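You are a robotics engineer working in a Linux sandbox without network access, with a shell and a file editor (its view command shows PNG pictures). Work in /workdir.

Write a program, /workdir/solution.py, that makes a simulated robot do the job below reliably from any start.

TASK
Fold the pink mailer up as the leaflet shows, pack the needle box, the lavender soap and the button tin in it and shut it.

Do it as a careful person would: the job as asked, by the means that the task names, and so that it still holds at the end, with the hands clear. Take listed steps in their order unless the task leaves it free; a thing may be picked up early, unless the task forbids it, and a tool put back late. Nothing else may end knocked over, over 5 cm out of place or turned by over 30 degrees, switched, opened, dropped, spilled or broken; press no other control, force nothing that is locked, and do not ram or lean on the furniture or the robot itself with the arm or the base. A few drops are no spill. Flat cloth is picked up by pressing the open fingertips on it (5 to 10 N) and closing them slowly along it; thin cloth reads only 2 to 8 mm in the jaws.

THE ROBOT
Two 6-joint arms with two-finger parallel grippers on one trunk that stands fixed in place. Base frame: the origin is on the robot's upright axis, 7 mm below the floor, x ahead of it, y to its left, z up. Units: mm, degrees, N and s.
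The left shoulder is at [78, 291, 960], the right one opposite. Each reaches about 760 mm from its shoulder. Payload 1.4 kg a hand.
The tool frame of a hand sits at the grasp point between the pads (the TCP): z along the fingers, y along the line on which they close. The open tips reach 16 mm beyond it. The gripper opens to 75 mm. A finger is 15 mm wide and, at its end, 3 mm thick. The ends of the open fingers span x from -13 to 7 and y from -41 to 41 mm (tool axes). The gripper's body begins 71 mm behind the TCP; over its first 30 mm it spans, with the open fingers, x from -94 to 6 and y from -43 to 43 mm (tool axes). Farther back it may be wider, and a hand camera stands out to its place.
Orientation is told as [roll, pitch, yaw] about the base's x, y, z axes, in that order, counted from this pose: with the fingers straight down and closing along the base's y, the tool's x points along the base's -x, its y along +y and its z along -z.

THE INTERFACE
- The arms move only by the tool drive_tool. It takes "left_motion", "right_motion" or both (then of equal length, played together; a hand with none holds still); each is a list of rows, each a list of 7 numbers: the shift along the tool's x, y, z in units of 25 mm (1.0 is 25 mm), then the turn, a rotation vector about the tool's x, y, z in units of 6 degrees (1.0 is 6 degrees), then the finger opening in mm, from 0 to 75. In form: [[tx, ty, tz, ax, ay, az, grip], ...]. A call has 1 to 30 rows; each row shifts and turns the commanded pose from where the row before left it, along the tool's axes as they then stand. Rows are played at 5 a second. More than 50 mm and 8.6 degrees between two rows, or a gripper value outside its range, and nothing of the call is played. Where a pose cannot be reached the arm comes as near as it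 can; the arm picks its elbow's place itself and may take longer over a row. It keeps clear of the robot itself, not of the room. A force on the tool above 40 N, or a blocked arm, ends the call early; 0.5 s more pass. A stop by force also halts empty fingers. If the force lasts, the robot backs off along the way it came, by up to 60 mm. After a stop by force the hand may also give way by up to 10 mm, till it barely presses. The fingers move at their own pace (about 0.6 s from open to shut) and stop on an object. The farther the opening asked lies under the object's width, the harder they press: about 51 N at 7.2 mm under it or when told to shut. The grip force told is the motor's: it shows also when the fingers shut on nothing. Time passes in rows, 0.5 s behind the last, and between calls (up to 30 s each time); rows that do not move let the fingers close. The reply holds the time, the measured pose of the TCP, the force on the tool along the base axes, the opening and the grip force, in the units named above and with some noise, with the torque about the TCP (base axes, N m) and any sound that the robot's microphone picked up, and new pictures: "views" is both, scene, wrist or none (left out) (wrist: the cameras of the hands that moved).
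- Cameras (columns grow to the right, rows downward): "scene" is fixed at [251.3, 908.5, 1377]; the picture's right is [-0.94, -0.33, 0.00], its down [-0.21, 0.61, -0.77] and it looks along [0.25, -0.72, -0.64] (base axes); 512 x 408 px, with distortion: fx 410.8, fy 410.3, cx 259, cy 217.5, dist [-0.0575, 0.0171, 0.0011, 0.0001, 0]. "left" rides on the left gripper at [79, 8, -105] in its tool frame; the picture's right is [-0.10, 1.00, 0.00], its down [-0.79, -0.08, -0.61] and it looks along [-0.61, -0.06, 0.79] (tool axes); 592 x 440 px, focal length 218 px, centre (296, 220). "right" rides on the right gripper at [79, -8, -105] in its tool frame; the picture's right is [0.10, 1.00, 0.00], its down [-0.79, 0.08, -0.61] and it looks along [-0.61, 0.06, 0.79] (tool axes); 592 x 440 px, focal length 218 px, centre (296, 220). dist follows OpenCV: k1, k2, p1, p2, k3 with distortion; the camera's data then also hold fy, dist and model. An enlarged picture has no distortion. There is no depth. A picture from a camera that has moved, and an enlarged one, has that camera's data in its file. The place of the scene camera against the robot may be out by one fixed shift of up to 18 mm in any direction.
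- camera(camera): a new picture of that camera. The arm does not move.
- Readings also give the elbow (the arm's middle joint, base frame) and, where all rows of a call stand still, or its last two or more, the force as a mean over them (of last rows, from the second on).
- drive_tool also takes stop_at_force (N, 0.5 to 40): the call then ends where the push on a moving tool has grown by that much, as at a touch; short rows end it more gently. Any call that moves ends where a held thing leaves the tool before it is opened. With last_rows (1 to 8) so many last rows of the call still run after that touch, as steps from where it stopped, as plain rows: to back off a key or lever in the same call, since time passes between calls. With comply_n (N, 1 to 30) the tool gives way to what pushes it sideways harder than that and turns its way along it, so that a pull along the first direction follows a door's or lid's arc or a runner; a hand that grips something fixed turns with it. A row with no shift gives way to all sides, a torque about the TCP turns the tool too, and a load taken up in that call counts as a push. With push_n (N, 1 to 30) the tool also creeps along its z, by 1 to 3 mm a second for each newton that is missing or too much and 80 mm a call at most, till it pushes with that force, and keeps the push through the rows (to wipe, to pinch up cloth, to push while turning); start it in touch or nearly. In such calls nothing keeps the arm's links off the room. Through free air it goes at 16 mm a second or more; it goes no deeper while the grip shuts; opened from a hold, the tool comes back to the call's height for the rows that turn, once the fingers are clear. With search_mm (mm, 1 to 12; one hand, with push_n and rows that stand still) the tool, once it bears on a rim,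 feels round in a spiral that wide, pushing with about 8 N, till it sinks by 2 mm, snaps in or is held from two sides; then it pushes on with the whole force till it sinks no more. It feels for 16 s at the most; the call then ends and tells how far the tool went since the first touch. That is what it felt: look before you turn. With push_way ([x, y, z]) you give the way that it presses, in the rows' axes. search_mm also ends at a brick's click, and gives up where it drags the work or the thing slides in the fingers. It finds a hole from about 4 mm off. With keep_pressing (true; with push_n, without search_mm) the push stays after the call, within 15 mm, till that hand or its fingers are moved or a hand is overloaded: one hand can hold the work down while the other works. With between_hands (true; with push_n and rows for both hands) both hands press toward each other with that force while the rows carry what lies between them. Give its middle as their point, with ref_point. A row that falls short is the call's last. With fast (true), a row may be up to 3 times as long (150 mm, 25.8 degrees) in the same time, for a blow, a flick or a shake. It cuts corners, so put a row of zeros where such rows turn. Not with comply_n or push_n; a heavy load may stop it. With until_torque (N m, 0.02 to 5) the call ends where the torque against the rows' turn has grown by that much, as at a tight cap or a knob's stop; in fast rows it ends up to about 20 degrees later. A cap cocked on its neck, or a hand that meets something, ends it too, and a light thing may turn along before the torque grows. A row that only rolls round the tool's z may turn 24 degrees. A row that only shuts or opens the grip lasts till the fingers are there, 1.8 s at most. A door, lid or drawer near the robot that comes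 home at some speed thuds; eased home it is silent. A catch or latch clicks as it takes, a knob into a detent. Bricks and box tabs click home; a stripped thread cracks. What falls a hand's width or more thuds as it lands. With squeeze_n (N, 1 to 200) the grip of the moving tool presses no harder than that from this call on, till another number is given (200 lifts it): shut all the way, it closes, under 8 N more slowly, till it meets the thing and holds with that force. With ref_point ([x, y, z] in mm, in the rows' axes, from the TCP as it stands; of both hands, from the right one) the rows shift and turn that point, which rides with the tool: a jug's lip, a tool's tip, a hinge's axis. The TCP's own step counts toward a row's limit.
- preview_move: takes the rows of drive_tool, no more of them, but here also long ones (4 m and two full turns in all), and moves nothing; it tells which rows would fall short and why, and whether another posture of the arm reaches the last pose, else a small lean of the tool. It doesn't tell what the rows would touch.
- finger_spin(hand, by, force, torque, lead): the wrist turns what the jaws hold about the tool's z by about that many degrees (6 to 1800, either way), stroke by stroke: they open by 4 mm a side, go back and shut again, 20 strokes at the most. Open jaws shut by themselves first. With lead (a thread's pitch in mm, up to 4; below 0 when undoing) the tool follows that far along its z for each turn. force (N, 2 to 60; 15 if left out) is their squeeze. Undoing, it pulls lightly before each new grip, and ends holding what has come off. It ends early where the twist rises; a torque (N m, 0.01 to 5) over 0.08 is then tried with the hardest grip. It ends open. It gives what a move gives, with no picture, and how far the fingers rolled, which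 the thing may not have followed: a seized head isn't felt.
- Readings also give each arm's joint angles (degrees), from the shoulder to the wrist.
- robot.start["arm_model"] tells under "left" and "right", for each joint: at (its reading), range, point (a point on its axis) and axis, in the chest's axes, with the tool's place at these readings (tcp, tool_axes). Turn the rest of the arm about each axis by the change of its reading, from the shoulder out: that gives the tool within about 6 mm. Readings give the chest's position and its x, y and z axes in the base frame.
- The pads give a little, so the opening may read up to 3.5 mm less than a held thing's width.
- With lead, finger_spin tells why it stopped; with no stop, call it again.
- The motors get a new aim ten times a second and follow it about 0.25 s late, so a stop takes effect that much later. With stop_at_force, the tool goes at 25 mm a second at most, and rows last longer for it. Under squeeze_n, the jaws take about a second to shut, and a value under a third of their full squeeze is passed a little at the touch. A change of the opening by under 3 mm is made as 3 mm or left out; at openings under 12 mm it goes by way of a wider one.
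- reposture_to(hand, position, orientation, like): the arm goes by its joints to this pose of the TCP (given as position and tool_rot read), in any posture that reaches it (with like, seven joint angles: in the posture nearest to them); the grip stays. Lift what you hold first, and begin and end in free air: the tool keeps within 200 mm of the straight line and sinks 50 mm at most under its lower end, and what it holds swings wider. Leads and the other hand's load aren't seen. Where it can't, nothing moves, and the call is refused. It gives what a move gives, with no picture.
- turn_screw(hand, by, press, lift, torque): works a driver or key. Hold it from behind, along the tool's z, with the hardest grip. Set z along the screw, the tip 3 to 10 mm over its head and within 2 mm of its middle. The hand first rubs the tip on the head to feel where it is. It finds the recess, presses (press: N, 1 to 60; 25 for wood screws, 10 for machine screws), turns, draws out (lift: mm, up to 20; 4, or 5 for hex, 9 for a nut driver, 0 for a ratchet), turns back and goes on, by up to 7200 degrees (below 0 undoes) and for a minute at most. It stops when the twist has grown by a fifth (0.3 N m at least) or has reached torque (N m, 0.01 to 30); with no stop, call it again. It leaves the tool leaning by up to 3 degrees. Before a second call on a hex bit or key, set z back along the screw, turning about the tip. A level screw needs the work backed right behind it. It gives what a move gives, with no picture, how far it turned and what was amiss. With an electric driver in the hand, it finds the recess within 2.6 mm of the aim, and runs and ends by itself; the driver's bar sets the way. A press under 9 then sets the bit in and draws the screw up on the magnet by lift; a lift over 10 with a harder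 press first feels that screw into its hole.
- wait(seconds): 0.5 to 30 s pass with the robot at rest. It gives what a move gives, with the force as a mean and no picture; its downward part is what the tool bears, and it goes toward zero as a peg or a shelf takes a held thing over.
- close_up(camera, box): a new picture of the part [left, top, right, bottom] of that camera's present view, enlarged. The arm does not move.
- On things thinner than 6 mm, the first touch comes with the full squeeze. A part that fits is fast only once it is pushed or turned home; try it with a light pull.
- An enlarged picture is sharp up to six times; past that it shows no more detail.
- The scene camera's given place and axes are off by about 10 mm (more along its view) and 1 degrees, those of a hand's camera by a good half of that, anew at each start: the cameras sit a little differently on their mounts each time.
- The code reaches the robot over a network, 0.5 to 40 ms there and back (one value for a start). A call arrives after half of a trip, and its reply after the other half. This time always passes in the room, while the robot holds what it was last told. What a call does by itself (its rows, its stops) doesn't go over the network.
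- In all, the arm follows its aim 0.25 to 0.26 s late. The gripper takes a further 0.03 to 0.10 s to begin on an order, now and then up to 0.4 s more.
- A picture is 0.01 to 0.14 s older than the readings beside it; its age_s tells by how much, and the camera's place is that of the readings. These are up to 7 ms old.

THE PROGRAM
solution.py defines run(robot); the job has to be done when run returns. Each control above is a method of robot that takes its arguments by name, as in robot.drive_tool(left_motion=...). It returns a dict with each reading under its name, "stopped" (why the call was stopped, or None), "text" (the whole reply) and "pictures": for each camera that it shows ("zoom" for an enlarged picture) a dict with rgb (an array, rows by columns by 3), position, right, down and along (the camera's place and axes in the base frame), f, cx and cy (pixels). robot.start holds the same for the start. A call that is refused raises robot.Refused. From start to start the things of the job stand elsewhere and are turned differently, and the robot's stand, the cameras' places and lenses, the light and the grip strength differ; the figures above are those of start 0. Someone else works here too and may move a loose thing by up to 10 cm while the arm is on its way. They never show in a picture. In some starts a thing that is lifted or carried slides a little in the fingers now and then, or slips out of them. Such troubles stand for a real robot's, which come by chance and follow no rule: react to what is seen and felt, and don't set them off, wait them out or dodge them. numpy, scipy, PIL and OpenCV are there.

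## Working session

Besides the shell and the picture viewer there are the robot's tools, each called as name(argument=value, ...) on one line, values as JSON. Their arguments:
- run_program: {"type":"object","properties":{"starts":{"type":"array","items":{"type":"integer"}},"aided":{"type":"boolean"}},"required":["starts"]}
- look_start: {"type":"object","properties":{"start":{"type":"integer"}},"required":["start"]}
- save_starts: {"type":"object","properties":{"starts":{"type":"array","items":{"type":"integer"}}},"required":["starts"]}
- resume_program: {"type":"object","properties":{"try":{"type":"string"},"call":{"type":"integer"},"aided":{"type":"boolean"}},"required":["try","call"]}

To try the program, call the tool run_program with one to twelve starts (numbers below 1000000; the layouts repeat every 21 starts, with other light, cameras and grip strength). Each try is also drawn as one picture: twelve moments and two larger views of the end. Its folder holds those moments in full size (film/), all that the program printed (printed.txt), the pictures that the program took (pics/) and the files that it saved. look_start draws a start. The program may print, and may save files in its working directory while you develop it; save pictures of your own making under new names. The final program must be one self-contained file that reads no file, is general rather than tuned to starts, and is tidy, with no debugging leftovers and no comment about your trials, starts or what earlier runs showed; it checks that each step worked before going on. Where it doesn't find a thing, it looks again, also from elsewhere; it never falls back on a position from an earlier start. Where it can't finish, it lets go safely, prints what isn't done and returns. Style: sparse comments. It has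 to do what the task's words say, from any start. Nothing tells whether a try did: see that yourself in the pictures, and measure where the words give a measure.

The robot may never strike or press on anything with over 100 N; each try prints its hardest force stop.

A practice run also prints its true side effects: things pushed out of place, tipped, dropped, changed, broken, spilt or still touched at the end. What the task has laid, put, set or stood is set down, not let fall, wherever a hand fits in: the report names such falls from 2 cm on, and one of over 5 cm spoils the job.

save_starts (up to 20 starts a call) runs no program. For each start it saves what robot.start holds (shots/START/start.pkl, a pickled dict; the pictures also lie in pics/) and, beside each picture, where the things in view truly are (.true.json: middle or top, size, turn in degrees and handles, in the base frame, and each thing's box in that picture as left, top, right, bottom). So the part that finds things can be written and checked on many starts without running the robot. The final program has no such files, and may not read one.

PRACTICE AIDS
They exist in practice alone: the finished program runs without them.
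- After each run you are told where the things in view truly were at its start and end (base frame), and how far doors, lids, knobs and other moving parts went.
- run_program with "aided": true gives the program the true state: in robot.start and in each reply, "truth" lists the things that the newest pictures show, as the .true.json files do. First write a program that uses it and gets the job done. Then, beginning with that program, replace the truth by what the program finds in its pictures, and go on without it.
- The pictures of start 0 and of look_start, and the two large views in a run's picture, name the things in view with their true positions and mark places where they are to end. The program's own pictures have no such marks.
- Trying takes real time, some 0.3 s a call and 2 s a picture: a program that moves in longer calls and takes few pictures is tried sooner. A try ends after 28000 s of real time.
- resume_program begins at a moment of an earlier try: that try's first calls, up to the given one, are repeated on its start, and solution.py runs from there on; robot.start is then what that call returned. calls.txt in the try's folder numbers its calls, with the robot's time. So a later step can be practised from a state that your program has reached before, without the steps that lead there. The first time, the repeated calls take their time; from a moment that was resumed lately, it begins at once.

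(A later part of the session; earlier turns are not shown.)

```bash
cd /workdir && for s in 1 9 10 11; do ./lg.sh 094 $s | sed 's/## STOP [0-9]* stopped in row [0-9]* ([a-z]* hand): the held thing l the tool|//g' | awk '/^---/{print} /raise_side 1/{f=1} f{print; n++} n>=3{exit}' | cut -c1-1500; done
```

```text
--- runs/094_start1
>> raise_side 1 plan 2 r == 431 fe+=82 o+=42 t+=5 i+=35
>> roll_side 1 plan 13 r 438 .hook r 79,29,60 e -3,4,4 F 2,-6,4 w41.3 [427, 58] y-77 front=91 back=69 fe-=89 fe+=90 be+=91 o+=90 t+=17 i+=103|441 .back l -100,11,40 e -5,-7,-4 F 1,4,12 w2.6 [427, 57] y-76 back=91 fe-=82 be-=91 be+=89 o+=85 t+=12 i+=117|443 .down r 84,28,50 e -1,3,11 F -1,-2,13 w38.6 t+=5 i+=126|445 .down r 85,28,45 e 0,3,17 F -0,-6,13 w39.0 o+=87|TROUBLE an inner wall does not go down|== 455 [399, 55, 789] y-76 t43 front=88 fe-=74 be-=77 fe+=85 be+=79 o+=50 i+=80 q0.14 ~ xy[20 3] yaw7.5 front=79(88) fe-=2(74) be-=82(77) w-=-17(1) o-=17(0) fe+=20(85) be+=1(79) i+=23(50)|WRONG
>> fold_back B None 54 29|plan 60 None TROUBLE the hands do not reach|== 461 q0.36 ~ xy[-10 -4] front=99(88) o-=5(0) fe+=26(85) be+=91(79) o+=68(50) i+=25(80)|WRONG
--- runs/094_start9
>> raise_side 1 plan 2 r == 338 fe+=82 o+=46 t+=3 i+=29
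>> roll_side 1 plan 13 r 345 .hook r 62,33,87 e -21,8,32 F 4,-10,18 w69.8 [400, 36] y-78 front=92 back=69 fe-=85 fe+=90 be+=88 o+=88 t+=13 i+=69|348 .back l -103,33,46 e -8,15,2 F -1,5,9 w2.3 [405, 40] y-80 back=71 fe-=82 be-=91 fe+=87 be+=80 o+=67 i+=96|350 .down r 89,53,78 e 4,28,39 F 3,-5,18 w69.2 [412, 38] y-76 be-=88 o+=65|TROUBLE an inner wall does not go down|== 360 [405, 49] y-76 be-=81 fe+=82 o+=46 t+=4 i+=58
>> roll_side 1 plan 13 r 366 .hook r 79,22,56 e -4,-3,1 F 3,-3,2 w40.4 [400, 52] y-79 back=68 fe-=88 fe+=90 be+=90 o+=90 t+=13 i+=114|369 .back l -97,26,47 e -2,8,4 F 1,1,14 w2.5 [400, 48] y-73 back=74 fe-=82 be-=88 t+=11 i+=124|371 .down r 85,23,45 e -0,-2,6 F -1,-3,9 w32.9 t+=16 i+=126|373 .down r 86,25,39 e 2,-0,11 F 0,-4,11 w33.4 t+=20 i+=124|375 .down r 81,25,25 e -14,-0,13 F 2,-5,17 w34.8 t+=34 i+=118|379 .g13 r 84,23,14 e -11,-3,2 F 2,-4,26 w28.6 [400, 48] y-73 t1 back=75 be-=87 t+=46 i+=114|383 .front l -94,-24,43 e 1,-5,-1 F 0,-3,14 w2.3 [401, 49] y-74 fe-=93 be-=81 t+=44 i+=112|387 .g16 r 85,23,14 e -10,-3,2 F -1,-3,26 w25.1 front=91 back=77 t+=49 i+=115|391 .back l -98,23,44 e -3,5,0 F 0,2,13 w2.5 back=79 fe-=82 be-=89 t+=52|395 .g13 r 91,23,13 e -4,-2,1 F 1,-2,25 w12.9 [401, 49] y-74 t1 t+=58 i+=118|399 .front l -96,-27,43 e -1,-9,-1 F -1,-4,14 w2.3 [401, 51] y-74 back=81 fe-=93 be-=81 t+=61|403 .g16 r 89,23,12 e -6,-3,-0 F -2,-0,23 w15.6 fe-=91 t+=69 i+=105|== 412 [404, 48] y-75 lid=-30 fe-=82 fe+=85 be+=81 o+=51 t+=37 i+=73 ~ be+=75(81)
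--- runs/094_start10
>> raise_side 1 plan 2 r == 464 front=78 fe+=81 o+=42 i+=38
>> roll_side 1 plan 11 r 471 .hook r 77,29,60 e -5,4,5 F 4,-1,3 w40.3 [444, 84] y-108 front=91 back=68 fe-=88 fe+=90 be+=90 o+=90 t+=12 i+=110|TROUBLE the l hand does not reach [509 169 830]|== 479 [439, 88] y-110 front=85 fe-=82 fe+=82 be+=80 o+=49 t+=1 i+=69
>> roll_side 1 plan 11 r 483 .hook r 78,23,54 e -4,-2,-1 F 3,-0,2 w41.4 [439, 92] y-111 front=91 fe-=89 fe+=90 be+=89 o+=88 t+=5 i+=123|TROUBLE the l hand does not reach [506 175 827]|== 491 [434, 94] y-113 front=84 fe-=82 fe+=82 be+=80 o+=50 t+=2 i+=73
--- runs/094_start11
>> raise_side 1 plan 1 r == 441 front=79 fe+=81 o+=45 t+=3 i+=30
>> roll_side 1 plan 12 r 448 .hook r 77,32,66 e -5,7,10 F 3,-4,5 w41.0 [397, 147] y-81 front=92 back=68 fe-=89 fe+=90 be+=91 o+=90 t+=17 i+=95|451 .back l -98,15,38 e -3,-3,-6 F -0,3,11 w2.3 [395, 144] y-79 back=92 fe-=82 be-=90 o+=85 t+=13 i+=116|453 .down r 85,28,53 e 0,3,13 F -0,-3,12 w37.8 t+=6 i+=124|455 .down r 86,29,48 e 1,4,20 F -0,-2,10 w37.8 o+=87|TROUBLE an inner wall does not go down|== 465 [385, 150] y-84 front=89 be-=80 fe+=85 be+=78 o+=49 i+=76 ~ fe+=80(85)
>> roll_side 1 plan 12 r 469 .hook r 77,32,68 e -5,7,13 F 4,-4,6 w48.4 [389, 156] y-82 front=92 back=70 fe-=93 fe+=89 be+=100 o+=84 t+=2 i+=107|472 .back l -99,20,41 e -4,2,-2 F -1,1,11 w2.3 [389, 152] y-81 fe-=82 be-=88 be+=89 t+=11 i+=116|474 .down r 91,28,39 e 6,3,0 F -1,0,4 w33.9 back=89 o+=90 t+=14 i+=139|476 .down r 90,27,30 e 5,2,2 F -5,3,-0 w33.9 t+=16|479 .down r 94,24,15 e -1,-2,3 F 4,-2,14 w9.4 [389, 151] y-82 back=91 t+=67 i+=113|483 .g13 r 96,22,13 e 1,-3,0 F 2,-2,25 w12.9 [389, 151] y-81 t+=70 i+=108|488 .front l -96,-27,45 e -1,-9,2 F -1,-6,18 w2.3 [390, 152] y-82 back=87 fe-=93 be-=80 i+=110|492 .g16 r 95,23,13 e -0,-3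,1 F 2,-1,24 w15.6 front=90 back=82|496 .back l -99,16,40 e -4,-2,-3 F -1,0,12 w2.3 back=91 fe-=82 be-=89|500 .g13 r 96,25,14 e 1,-1,1 F 2,-2,25 w12.9 |504 .front l -98,-27,46 e -3,-9,3 F 0,-5,17 w2.3 [390, 153] y-82 fe-=92 be-=80|508 .g16 r 94,24,14 e -1,-1,1 F 1,-2,25 w15.6 back=82|== 518 [386, 149] y-85 fe-=82 fe+=86 be+=78 o+=51 t+=37 i+=74 ~ fe+=24(86)|WRONG
```

```bash
cd /workdir
ls runs/094_start9/pics | wc -l; ls runs/094_start9/pics | sed -n '100,104p'; sed -n '366,370p' runs/094_start9/calls.txt | cut -c1-200; cat mont.py exp/mont.py 2>/dev/null | head -20
```

```text
238
165_zoom.png
182_left.json
182_left.png
183_right.json
183_right.png
366 990.1 s camera
367 992.5 s drive_tool
368 999.6 s drive_tool
369 999.6 s camera
370 1000.9 s drive_tool
import sys
from PIL import Image
def mont(files,out,cols=3,scale=1.0):
    ims=[Image.open(f).convert('RGB') for f in files]
    w=max(i.width for i in ims);h=max(i.height for i in ims)
    rows=(len(ims)+cols-1)//cols
    W=Image.new('RGB',(w*cols,h*rows))
    for k,i in enumerate(ims): W.paste(i,(w*(k%cols),h*(k//cols)))
    if scale!=1: W=W.resize((int(W.width*scale),int(W.height*scale)),Image.LANCZOS)
    W.save(out)
if __name__=='__main__':
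    mont(sys.argv[4:],sys.argv[1],int(sys.argv[2]),float(sys.argv[3]))
```

```bash
cd /workdir && wc -l src/*.py && cat build.sh mk.sh lg.sh
```

```text
   145 src/10_base.py
   172 src/20_arm.py
   221 src/30_model.py
   326 src/40_vision.py
   113 src/42_table.py
   211 src/45_plan.py
    80 src/50_survey.py
   225 src/55_strokes.py
   274 src/60_work.py
   382 src/70_job.py
  2149 total
#!/bin/bash
cd /workdir; cat src/*.py exp/dbg.py > /tmp/l.py
if [ -z "$1" ]; then cat src/*.py | grep -v '# DEBUG$' > solution.py; else cat /tmp/l.py "$@" > solution.py; fi
python3 exp/chk.py
#!/bin/bash
# mk.sh STATE 'python statements' : builds a resume experiment with notes on
cd /workdir; cat > exp/cur.py <<EOT
@logged
def run(robot):
    H=resume(robot,'$1');Hands.quiet=${3:-0}
    $2
EOT
./build.sh exp/cur.py
#!/bin/bash
# compact log
for d in runs/$1_start${2:-*}; do echo "--- $d"; grep -v "^   seen\|== state" $d/log.txt | tr '\n' '|' | sed 's/|>>/\n>>/g; s/  */ /g; s/\. / /g; s/\.\]/]/g; s/\[ /[/g; s/best pose/B/g; s/shift/S/g; s/ left/ l/g; s/ right/ r/g; s/; the commanded pose is now the measured one//g; s/, 7[345][0-9]\]/]/g; s/| /|/g'; echo; done
```

```bash
cd /workdir && cat src/10_base.py src/20_arm.py src/30_model.py
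```

```text
"""Fold the pink mailer, pack the three things in it and shut it.

Lengths are in mm, angles in degrees, forces in N. The mailer's own axes are u (along its
length), v (from the front wall to the lid) and w (up), counted from the middle of its floor.
"""
import collections
import contextlib
import functools
import itertools
import re

import cv2
import numpy as np
from scipy import ndimage
from scipy.spatial import distance
from scipy.spatial.transform import Rotation


class Trouble(Exception):
    """A step did not work."""


def vec(*values):
    return np.array(values, float)


X, Y, Z = np.eye(3)
DOWN = np.diag([-1.0, 1.0, -1.0])


def cos(angle):
    return np.cos(np.radians(angle))


def sin(angle):
    return np.sin(np.radians(angle))


def unit(v):
    return v / max(np.linalg.norm(v), 1e-9)


def heading(angle):
    return vec(cos(angle), sin(angle), 0)


def bearing(v):
    return np.degrees(np.arctan2(v[1], v[0]))


def wrap(angle):
    return (angle + 180) % 360 - 180


def turn(vector):
    """The matrix of a rotation vector."""
    return cv2.Rodrigues(np.radians(np.asarray(vector, float)))[0]


def turn_of(matrix):
    return Rotation.from_matrix(matrix).as_rotvec(degrees=True)


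def spin(axis, angles):
    """The matrices of turns about one axis."""
    x, y, z = axis
    twist, angles = np.array([[0, -z, y], [z, 0, -x], [-y, x, 0]]), np.radians(angles)[..., None, None]
    return np.eye(3) + np.sin(angles) * twist + (1 - np.cos(angles)) * (twist @ twist)


def angle_to(ways, way):
    return np.degrees(np.arccos(np.clip(ways @ unit(way), -1, 1)))


def box_distance(points, middle, half):
    return np.linalg.norm(np.maximum(abs(points - middle) - half, 0), axis=-1)


def attitude(fingers, camera_side):
    """Tool axes with the fingers along one way and the camera toward another."""
    z = unit(fingers)
    x = unit(camera_side - z * (camera_side @ z))
    return np.stack([x, np.cross(z, x), z], 1)


# ---------------------------------------------------------------- kinematics

SHOULDER = {'left': vec(60, 300, 960), 'right': vec(60, -300, 960)}
UPPER_ARM, FOREARM, WRIST = 264.0, np.hypot(60, 245), 74.0
TIP = vec(-2, 0, 16)
WRIST_TO_TIP = vec(44, 0, 166.5) + TIP
JOINT_LOW = vec(-148, -88, 2, -88, -88, -118)
JOINT_HIGH = vec(148, 118, 175, 88, 88, 118)
LINK_WEIGHTS = vec(0, 31, 9, 4, 4.1, 0)


def chain(side, q):
    """The fingertips' place, the tool's axes and each joint's (point, axis), for one posture or many."""
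    q = np.moveaxis(q, -1, 0)
    axes = spin(Z, q[0])
    point = SHOULDER[side] + 20 * axes[..., 0]
    joints = [(SHOULDER[side], Z)]
    for angle, link in zip(q[1:4], (UPPER_ARM * Z, vec(-60, 0, 245), WRIST * Z)):
        joints.append((point, axes[..., 1]))
        axes = axes @ spin(Y, angle)
        point = point + axes @ link
    joints.append((point, -axes[..., 0]))
    axes = axes @ spin(-X, q[4]) @ spin(Z, q[5])
    joints.append((point, axes[..., 2]))
    return point + axes @ WRIST_TO_TIP, axes, joints


def solve(side, tip, axes):
    """Joint angles for one pose or many, and the degrees left to the nearest limit (below 0: out of reach)."""
    x, y, z = np.moveaxis(tip - axes @ WRIST_TO_TIP - SHOULDER[side], -1, 0)
    swing = np.arctan2(y, x)
    axes = spin(-Z, np.degrees(swing)) @ axes
    pitch = np.arctan2(axes[..., 0, 2], axes[..., 2, 2]) % (2 * np.pi)
    r, h = np.hypot(x, y) - 20 - WRIST * np.sin(pitch), z - WRIST * np.cos(pitch)
    stretch = (r * r + h * h - UPPER_ARM ** 2 - FOREARM ** 2) / (2 * UPPER_ARM * FOREARM)
    bend = np.arccos(np.clip(stretch, -1, 1))
    lift = np.arctan2(r, h) - np.arctan2(FOREARM * np.sin(bend), UPPER_ARM + FOREARM * np.cos(bend))
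    elbow = bend + np.arctan2(60, 245)
    axes = spin(-Y, np.degrees(pitch)) @ axes
    sway, roll = np.arctan2(axes[..., 1, 2], axes[..., 2, 2]), np.arctan2(-axes[..., 0, 1], axes[..., 0, 0])
    q = np.degrees(np.stack([swing, lift, elbow, pitch - lift - elbow, sway, roll], -1))
    slack = np.degrees(bend) - 12 - 100 * np.maximum(stretch - 1, 0)
    return q, np.minimum(np.minimum(q - JOINT_LOW, JOINT_HIGH - q).min(-1), slack)


def torques(side, q, push, spot=0 * Z):
    """The joints' torques (N m) that press with the fingertips, or with a spot that lies some way from them."""
    tip, axes, joints = chain(side, q)
    tip = tip + axes @ spot
    return np.stack([(np.cross(tip - point, push) * axis).sum(-1) for point, axis in joints], -1) / 1000


def own_weight(side, q):
    """The joints' torques (N m) that bear the arm."""
    _, axes, joints = chain(side, q)
    points, ways = np.array(joints).transpose(1, 0, 2)
    links = np.array([0 * Z, *np.diff(points[1:5], axis=0), 100 * axes[:, 2], 0 * Z]) * LINK_WEIGHTS[:, None]
    return (np.cross(np.cumsum(links[::-1], 0)[::-1], Z) * ways).sum(1) / 1000


# ---------------------------------------------------------------- arms

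STIFFNESS = vec(80, 80, 80, 10, 10, 10)
TYPICAL_LAG, GEAR_LOSS = vec(0.37, 0.65, 0.6, 0.52, 0.7, 0.6), 0.16
TIP_MARKS = np.array([[3.0, -38.7, 14.5], [3.0, 38.7, 14.5]])


class Arm:
    """One arm. Its poses are true poses of the fingertips: joint offsets and friction are made up for."""

    def __init__(self, side, reply):
        self.side = side
        self.offsets = np.zeros(6)
        self.mount = np.zeros(6)
        self.lag, self.sag = TYPICAL_LAG.copy(), np.zeros(6)
        self.read(reply)
        self.grip, self.spot, self.load, self.unsure = 75, 0 * Z, 0, False
        self.restart()

    def read(self, reply):
        axes = Rotation.from_euler('xyz', reply[self.side + '_tool_rot'], degrees=True).as_matrix() @ DOWN
        self.reading = np.array(reply[self.side + '_position'], float) + axes @ TIP, axes
        self.q = solve(self.side, *self.reading)[0]
        self.felt = np.array(reply[self.side + '_contact_force'], float)
        self.width = float(reply[self.side + '_width'])

    def restart(self):
        self.command = self.reading
        self.aim = self.pose
        self.push, self.way, self.trim = np.zeros(3), np.zeros(6), np.zeros(6)

    @property
    def pose(self):
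        return chain(self.side, self.q + self.offsets)[:2]

    @property
    def tip(self):
        return self.pose[0]

    def pressing(self, way):
        """How hard the fingertips press one way, from how far they stand off their aim."""
        levers = torques(self.side, self.q, way)
        return self.push @ way + (self.aim[0] - self.tip) @ way / max(1000 * levers @ (levers / STIFFNESS), 4)

    def joints_for(self, tip, axes):
        q, slack = solve(self.side, tip, axes)
        q = q - self.offsets
        return q, np.minimum(slack + 2, np.minimum(q - JOINT_LOW, JOINT_HIGH - q).min(-1))

    def slack(self, tip, axes):
        return self.joints_for(tip, axes)[1]

    def plan(self, path):
        """One state for each row along waypoints that may name at, axes, push, spot, grip, evenly, step and rows."""
        (tip, axes), push, grip, way, trim = self.aim, self.push, self.grip, self.way, self.trim
        last, spot, states = self.joints_for(tip, axes)[0], self.spot, []
        for point in path:
            shift, swing = point.get('at', tip) - tip, turn_of(axes.T @ point.get('axes', axes))
            more, opening, spot = point.get('push', push) - push, point.get('grip', grip), point.get('spot', spot)
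            count = int(np.ceil(max(point.get('rows', 1), np.linalg.norm(shift) / point.get('step', 25),
                                    np.linalg.norm(swing) / 7.5)))
            for grip in np.linspace(grip if 'evenly' in point else opening, opening, count + 1)[1:]:
                tip, axes, push = tip + shift / count, axes @ turn(swing / count), push + more / count
                q, slack = self.joints_for(tip, axes)
                way = np.clip(way + (q - last) / 0.12, -1, 1)
                trim, last = trim * np.exp(-abs(q - last) / 2), q
                loads = torques(self.side, q, push, spot), own_weight(self.side, q)
                press, weight = np.degrees(loads / STIFFNESS)
                target = q + (self.lag + GEAR_LOSS * abs(press + weight)) * way + self.sag + trim + press
                if slack < 0:
                    raise Trouble(f'the {self.side} hand does not reach {tip.round()}')
                target = np.clip(target, np.maximum(JOINT_LOW + 0.7, [-180, -180, 20, -180, -180, -180]),
                                 JOINT_HIGH - 0.7)
                states.append(dict(command=chain(self.side, target)[:2], aim=(tip, axes),
                                   push=push, grip=grip, spot=spot, way=way, trim=trim))
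        return states

    def nudge(self):
        """Lean on the joints that stuck short of the aim."""
        error = self.joints_for(*self.aim)[0] - self.q
        off = abs(error) > vec(0.08, 0.08, 0.1, 0.15, 0.2, 0.5)
        leaning = np.sign(error) * self.way > 0.9
        self.trim = np.where(off, np.where(leaning, np.clip(self.trim + 0.7 * error, -1, 1), 0), self.trim)
        self.way = np.where(off, np.sign(error), self.way)


def row_toward(start, end):
    """The longest allowed row from one commanded pose toward another, and the pose that it ends in."""
    tcp, axes = start[0] - start[1] @ TIP, start[1]
    shift, swing = end[0] - end[1] @ TIP - tcp, turn_of(axes.T @ end[1])
    count = int(max(np.linalg.norm(shift) / 49, np.linalg.norm(swing) / 8.4)) + 1
    row = [*(axes.T @ shift / count / 25).tolist(), *(swing / count / 6).tolist()]
    axes = axes @ turn(swing / count)
    return row, end if count == 1 else (tcp + shift / count + axes @ TIP, axes)


class Rig:
    """The robot: both arms and the cameras."""

    def __init__(self, robot):
        self.robot = robot
        self.robot = robot if isinstance(robot, Spy) else Spy(robot)  # DEBUG
        self.left, self.right = self.arms = Arm('left', robot.start), Arm('right', robot.start)
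        self.scene_mount = np.zeros(6)
        self.reply, self.clicks = robot.start, 0

    def other(self, arm):
        return self.right if arm is self.left else self.left

    def take(self, reply):
        self.reply = reply
        self.clicks += str(reply.get('heard')).count('click')
        for arm in self.arms:
            arm.read(reply)

    def move(self, arm, *path, **options):
        self.move_together({arm: path}, **options)

    def move_together(self, paths, **options):
        plans = {arm: arm.plan(path) for arm, path in paths.items()}
        due, length = 0, max(len(plan) for plan in plans.values())
        while due < length:
            motion, numbers = {arm.side + '_motion': [] for arm in plans}, []
            while due < length and len(numbers) < 30:
                states = [plan[min(due, len(plan) - 1)] for plan in plans.values()]
                for arm, state in zip(plans, states):
                    row, command = row_toward(arm.command, state['command'])
                    motion[arm.side + '_motion'].append(row + [float(state['grip'])])
                    vars(arm).update(state, command=command)
                numbers.append(due)
                due += all(arm.command is state['command'] for arm, state in zip(plans, states))
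            self.take(self.robot.drive_tool(**motion, **options))
            stop = self.reply['stopped']
            hitch = stop or ''.join(self.reply[key] for key in self.reply if 'out of reach' in key)
            card_slid = 'left the tool' in hitch and not any(arm.load for arm in plans)
            for arm in (self.arms if stop else plans if hitch else ()):
                arm.command, arm.unsure = arm.reading, True
                if not card_slid:
                    arm.restart()
            if card_slid:
                due = numbers[min(int(re.search(r'row (\d+)|$', hitch)[1] or 30), len(numbers)) - 1]
                plans = {arm: plans.get(arm) or arm.plan([{}]) for arm in self.arms}
            elif hitch:
                raise Trouble(hitch)

    def confirm(self, arm):
        """A stop changes the robot's commanded pose: set it to a known one again."""
        if arm.unsure:
            tip, axes = arm.command
            angles = Rotation.from_matrix(axes @ DOWN).as_euler('xyz', degrees=True)
            with contextlib.suppress(self.robot.Refused):
                self.take(self.robot.reposture_to(hand=arm.side, position=(tip - axes @ TIP).tolist(),
                                                  orientation=angles.tolist()))
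                arm.unsure = False

    def settle(self, arm, within=1.2, tries=3):
        for _ in range(tries):
            if np.linalg.norm(arm.tip - arm.aim[0]) < within:
                return
            arm.nudge()
            self.move(arm, {})

    def view(self, arm=None, box=None):
        """A new picture from a hand's camera, or else from the scene camera."""
        name = arm.side if arm else 'scene'
        if box is None:
            picture = self.robot.camera(camera=name)['pictures'][name]
        else:
            picture = self.robot.close_up(camera=name, box=[int(edge) for edge in box])['pictures']['zoom']
        return View(picture, self, arm)


# ---------------------------------------------------------------- the mailer's shape

CARD = 2.8
HALF_LENGTH, HALF_DEPTH, HEIGHT = 98.4, 56.5, 73.0


def both_halves(half):
    return half + [(-u, v) for u, v in reversed(half)]


def cut_blank():
    """The panels of the flat blank, parents first: name -> (parent, point on the crease, its axis, outline)."""
    ear = [(95, 60), (144.5, 60), (148.4, 64), (148.4, 111.7), (123.3, 125.8), (95, 127.5)]
    wing = [(87, 132.7), (98.8, 134.3), (109, 138), (118, 143.2), (130.5, 153.3), (142, 165.4),
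            (152.3, 179.5), (152.3, 210.7), (87, 234)]
    panels = {
        'floor': (None, (0, 0), X, both_halves([(98.4, -56.5), (98.4, 56.5)])),
        'front': ('floor', (0, -56.5), -X, both_halves([(4, -119), (9.7, -124), (11.3, -129.3),
                                                        (95, -129.3), (95, -56.5)])),
        'back': ('floor', (0, 56.5), X, both_halves([(95, 56.5), (95, 129.8)])),
        'lid': ('back', (0, 129.8), X, both_halves([(87, 129.8), (87, 239.4)])),
        'tuck': ('lid', (0, 239.4), X, both_halves([(83.3, 239.4), (83.3, 285), (82, 293), (76.5, 301.3),
                                                    (69.5, 305.9), (61, 307.5)])),
    }
    for s in (-1, 1):
        for name, parent, crease, outline in (
                ('front ear', 'front', 95, [(u, -v) for u, v in reversed(ear)]),
                ('back ear', 'back', 95, ear),
                ('wing', 'lid', 87, wing),
                ('outer', 'floor', 98.4, [(98.4, -58), (171.4, -58), (171.4, 58), (98.4, 58)]),
                ('top', ('outer', s), 171.4, [(171.4, -54), (178.2, -54), (178.2, 54), (171.4, 54)]),
                ('inner', ('top', s), 178.2, [(178.2, -53.7), (251, -50.8), (251, -41), (254.3, -39),
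                                              (254.3, -21), (251, -19), (251, 19), (254.3, 21),
                                              (254.3, 39), (251, 41), (251, 50.8), (178.2, 53.7)])):
            panels[name, s] = (parent, (s * crease, 0), -s * Y, [(s * u, v) for u, v in outline[::s]])
    return {name: (parent, vec(*pivot, 0), axis, np.array(outline, float))
            for name, (parent, pivot, axis, outline) in panels.items()}


PANELS = cut_blank()
NAMES = list(PANELS)
CREASES = NAMES[1:]


def side_panels(side):
    return [(name, side) for name in ('outer', 'top', 'inner', 'front ear', 'back ear')]


def edge_samples(spacing=5.0):
    """Points along the panels' outlines: panel number, place and outward way in the flat blank."""
    samples = []
    for number, (_, _, _, outline) in enumerate(PANELS.values()):
        for a, b in zip(outline, np.roll(outline, -1, 0)):
            count = int(np.linalg.norm(b - a) / spacing)
            along = unit(b - a)
            samples += [(number, *(a + (b - a) * (i + 0.5) / count), 0, along[1], -along[0], 0)
                        for i in range(count)]
    samples = np.array(samples)
    return samples[:, 0].astype(int), samples[:, 1:4], samples[:, 4:]


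def panel_chart():
    """The flat blank at 2 px/mm, each panel drawn with its number."""
    chart = np.full((1400, 1400), 255, np.uint8)
    for number, (_, _, _, outline) in enumerate(PANELS.values()):
        cv2.fillPoly(chart, [np.round(outline * 2 + 700).astype(np.int32)], number)
    return chart


EDGE_PANEL, EDGE_POINT, EDGE_OUTWARD = edge_samples()
CHART = panel_chart()
CHART_GAPS = np.array([ndimage.distance_transform_edt(CHART[::2, ::2] != number) for number in range(len(NAMES))],
                      np.float32)
EDGE_NEIGHBOUR = CHART[tuple(((EDGE_POINT + 1.2 * EDGE_OUTWARD) * 2 + 700.5).astype(int).T[1::-1])]
EDGE_CUT = EDGE_NEIGHBOUR == 255


@functools.lru_cache(64)
def placements(x, y, z, yaw, roll, *angles):
    """For each panel, the turn and the shift that take it from the flat blank to its place."""
    turns = [turn(Z * yaw) @ turn(X * roll)]
    shifts = [vec(x, y, z) + HALF_DEPTH * (turns[0][:, 1] - heading(yaw + 90))]
    for name, angle in zip(CREASES, angles):
        parent, pivot, axis, _ = PANELS[name]
        i, fold = NAMES.index(parent), turn(axis * angle)
        turns.append(turns[i] @ fold)
        shifts.append(shifts[i] + turns[i] @ (pivot - fold @ pivot))
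    return np.array(turns), np.array(shifts)


class Mailer:
    """Where the mailer is and how far each crease is folded."""

    def __init__(self, state):
        self.state = np.array(state, float)  # x, y, z, yaw, roll about the front crease, the creases

    @property
    def centre(self):
        return self.state[:3].copy()

    @property
    def table(self):
        return self.state[2] - CARD / 2

    @property
    def yaw(self):
        return self.state[3]

    @property
    def pose(self):
        return self.state[[0, 1, 3]]

    @property
    def axes(self):
        return turn(Z * self.yaw)

    def __getitem__(self, crease):
        return self.state[5 + CREASES.index(crease)]

    def __setitem__(self, crease, angle):
        self.state[5 + CREASES.index(crease)] = angle

    def folded(self, angles):
        copy = Mailer(self.state)
        for crease, angle in angles.items():
            copy[crease] = angle
        return copy

    def moved(self, x, y, yaw):
        return Mailer([x, y, self.state[2], yaw, *self.state[4:]])

    def rolled(self, side):
        """Whether a side has caught: else its outer wall would have sprung back."""
        return self['outer', side] > 78

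    def latched(self):
        """The angles of the creases that the rolled sides hold fast."""
        return {crease: 89 if crease in ('front', 'back') else 90
                for side in (-1, 1) if self.rolled(side) for crease in ('front', 'back', *side_panels(side))}

    def tipped(self, angle):
        """The mailer with its front wall flat on the table and all the rest raised about that crease."""
        copy = self.folded({'front': angle})
        copy.state[4] = angle
        return copy

    def at(self, u, v, w):
        return self.centre + self.axes @ vec(u, v, w)

    def way(self, u, v, w=0):
        return self.axes @ vec(u, v, w)

    def local(self, point):
        return (point - self.centre) @ self.axes

    def contains(self, point):
        return (abs(self.local(point)) < [HALF_LENGTH, HALF_DEPTH, HEIGHT]).all()

    def placements(self):
        return placements(*self.state)

    def on(self, panel, u, v, w=0):
        """Where a point of the flat blank is now, and its panel's axes."""
        turns, shifts = self.placements()
        i = NAMES.index(panel)
        return shifts[i] + turns[i] @ vec(u, v, w), turns[i]

    def cast(self, eye, rays):
        """How far along each ray the card is first met (inf where it is missed)."""
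        turns, shifts = self.placements()
        start, way = (eye - shifts)[:, None] @ turns, rays @ turns
        far = -start[..., 2] / (way[..., 2] + 1e-12)
        u, v = (np.clip((start[..., i] + way[..., i] * far) * 2 + 700.5, 0, 1399).astype(int) for i in (0, 1))
        return np.where((far > 0) & (CHART[v, u] == np.arange(len(NAMES))[:, None]), far, np.inf).min(0)

    def distance(self, points, skip=()):
        """How far points are from the card."""
        least = np.full(points.shape[:-1], 86, np.float32)
        for name, gaps, axes, shift in zip(NAMES, CHART_GAPS, *self.placements()):
            if name not in skip:
                height = abs(points @ axes[:, 2] - shift @ axes[:, 2])
                near = height < least
                u, v = np.clip((points[near] - shift) @ axes[:, :2] + 350.5, 0, 699).astype(int).T
                least[near] = np.minimum(least[near], np.hypot(gaps[v, u], height[near]))
        return least - CARD / 2


class Thing:
    """One of the things to pack: its size, its place in the mailer, its colour and where it was last seen."""

    def __init__(self, name, size, slot, colour):
        self.name, self.size, self.slot, self.colour = name, vec(*size), slot, colour
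        self.round = size[0] == size[1]
        self.middle, self.yaw, self.packed = None, 0.0, False
        rim = [heading(angle) for angle in range(0, 360, 15)] if self.round else [X + Y, X - Y, Y - X, -X - Y]
        self.corners = np.vstack([rim + Z, rim - Z]) * self.size / 2

    @property
    def axes(self):
        return turn(Z * self.yaw)

    def distance(self, points):
        spots = (points - self.middle) @ self.axes
        if self.round:
            spots = np.linalg.norm(spots[..., :2], axis=-1, keepdims=True) * X + spots * Z
        return box_distance(spots, 0, self.size / 2)


def things_to_pack():
    def green(pink, warm, bright):
        return (pink < -0.38) & (warm > -0.15) & (bright > 3.1)

    def purple(pink, warm, bright):
        return (pink > 0.3) & (pink - 1.5 * warm > 0.32) & (bright > 3.5)

    def blue(pink, warm, bright):
        return (warm < -0.18) & (abs(pink) < 0.25) & (bright - warm > 3.7)

    return [Thing('needle box', (85, 45, 16), (-55.5, 5), green), Thing('lavender soap', (75, 50, 17), (53, 5), purple),
            Thing('button tin', (51, 51, 17), (-2.5, 0), blue)]
```

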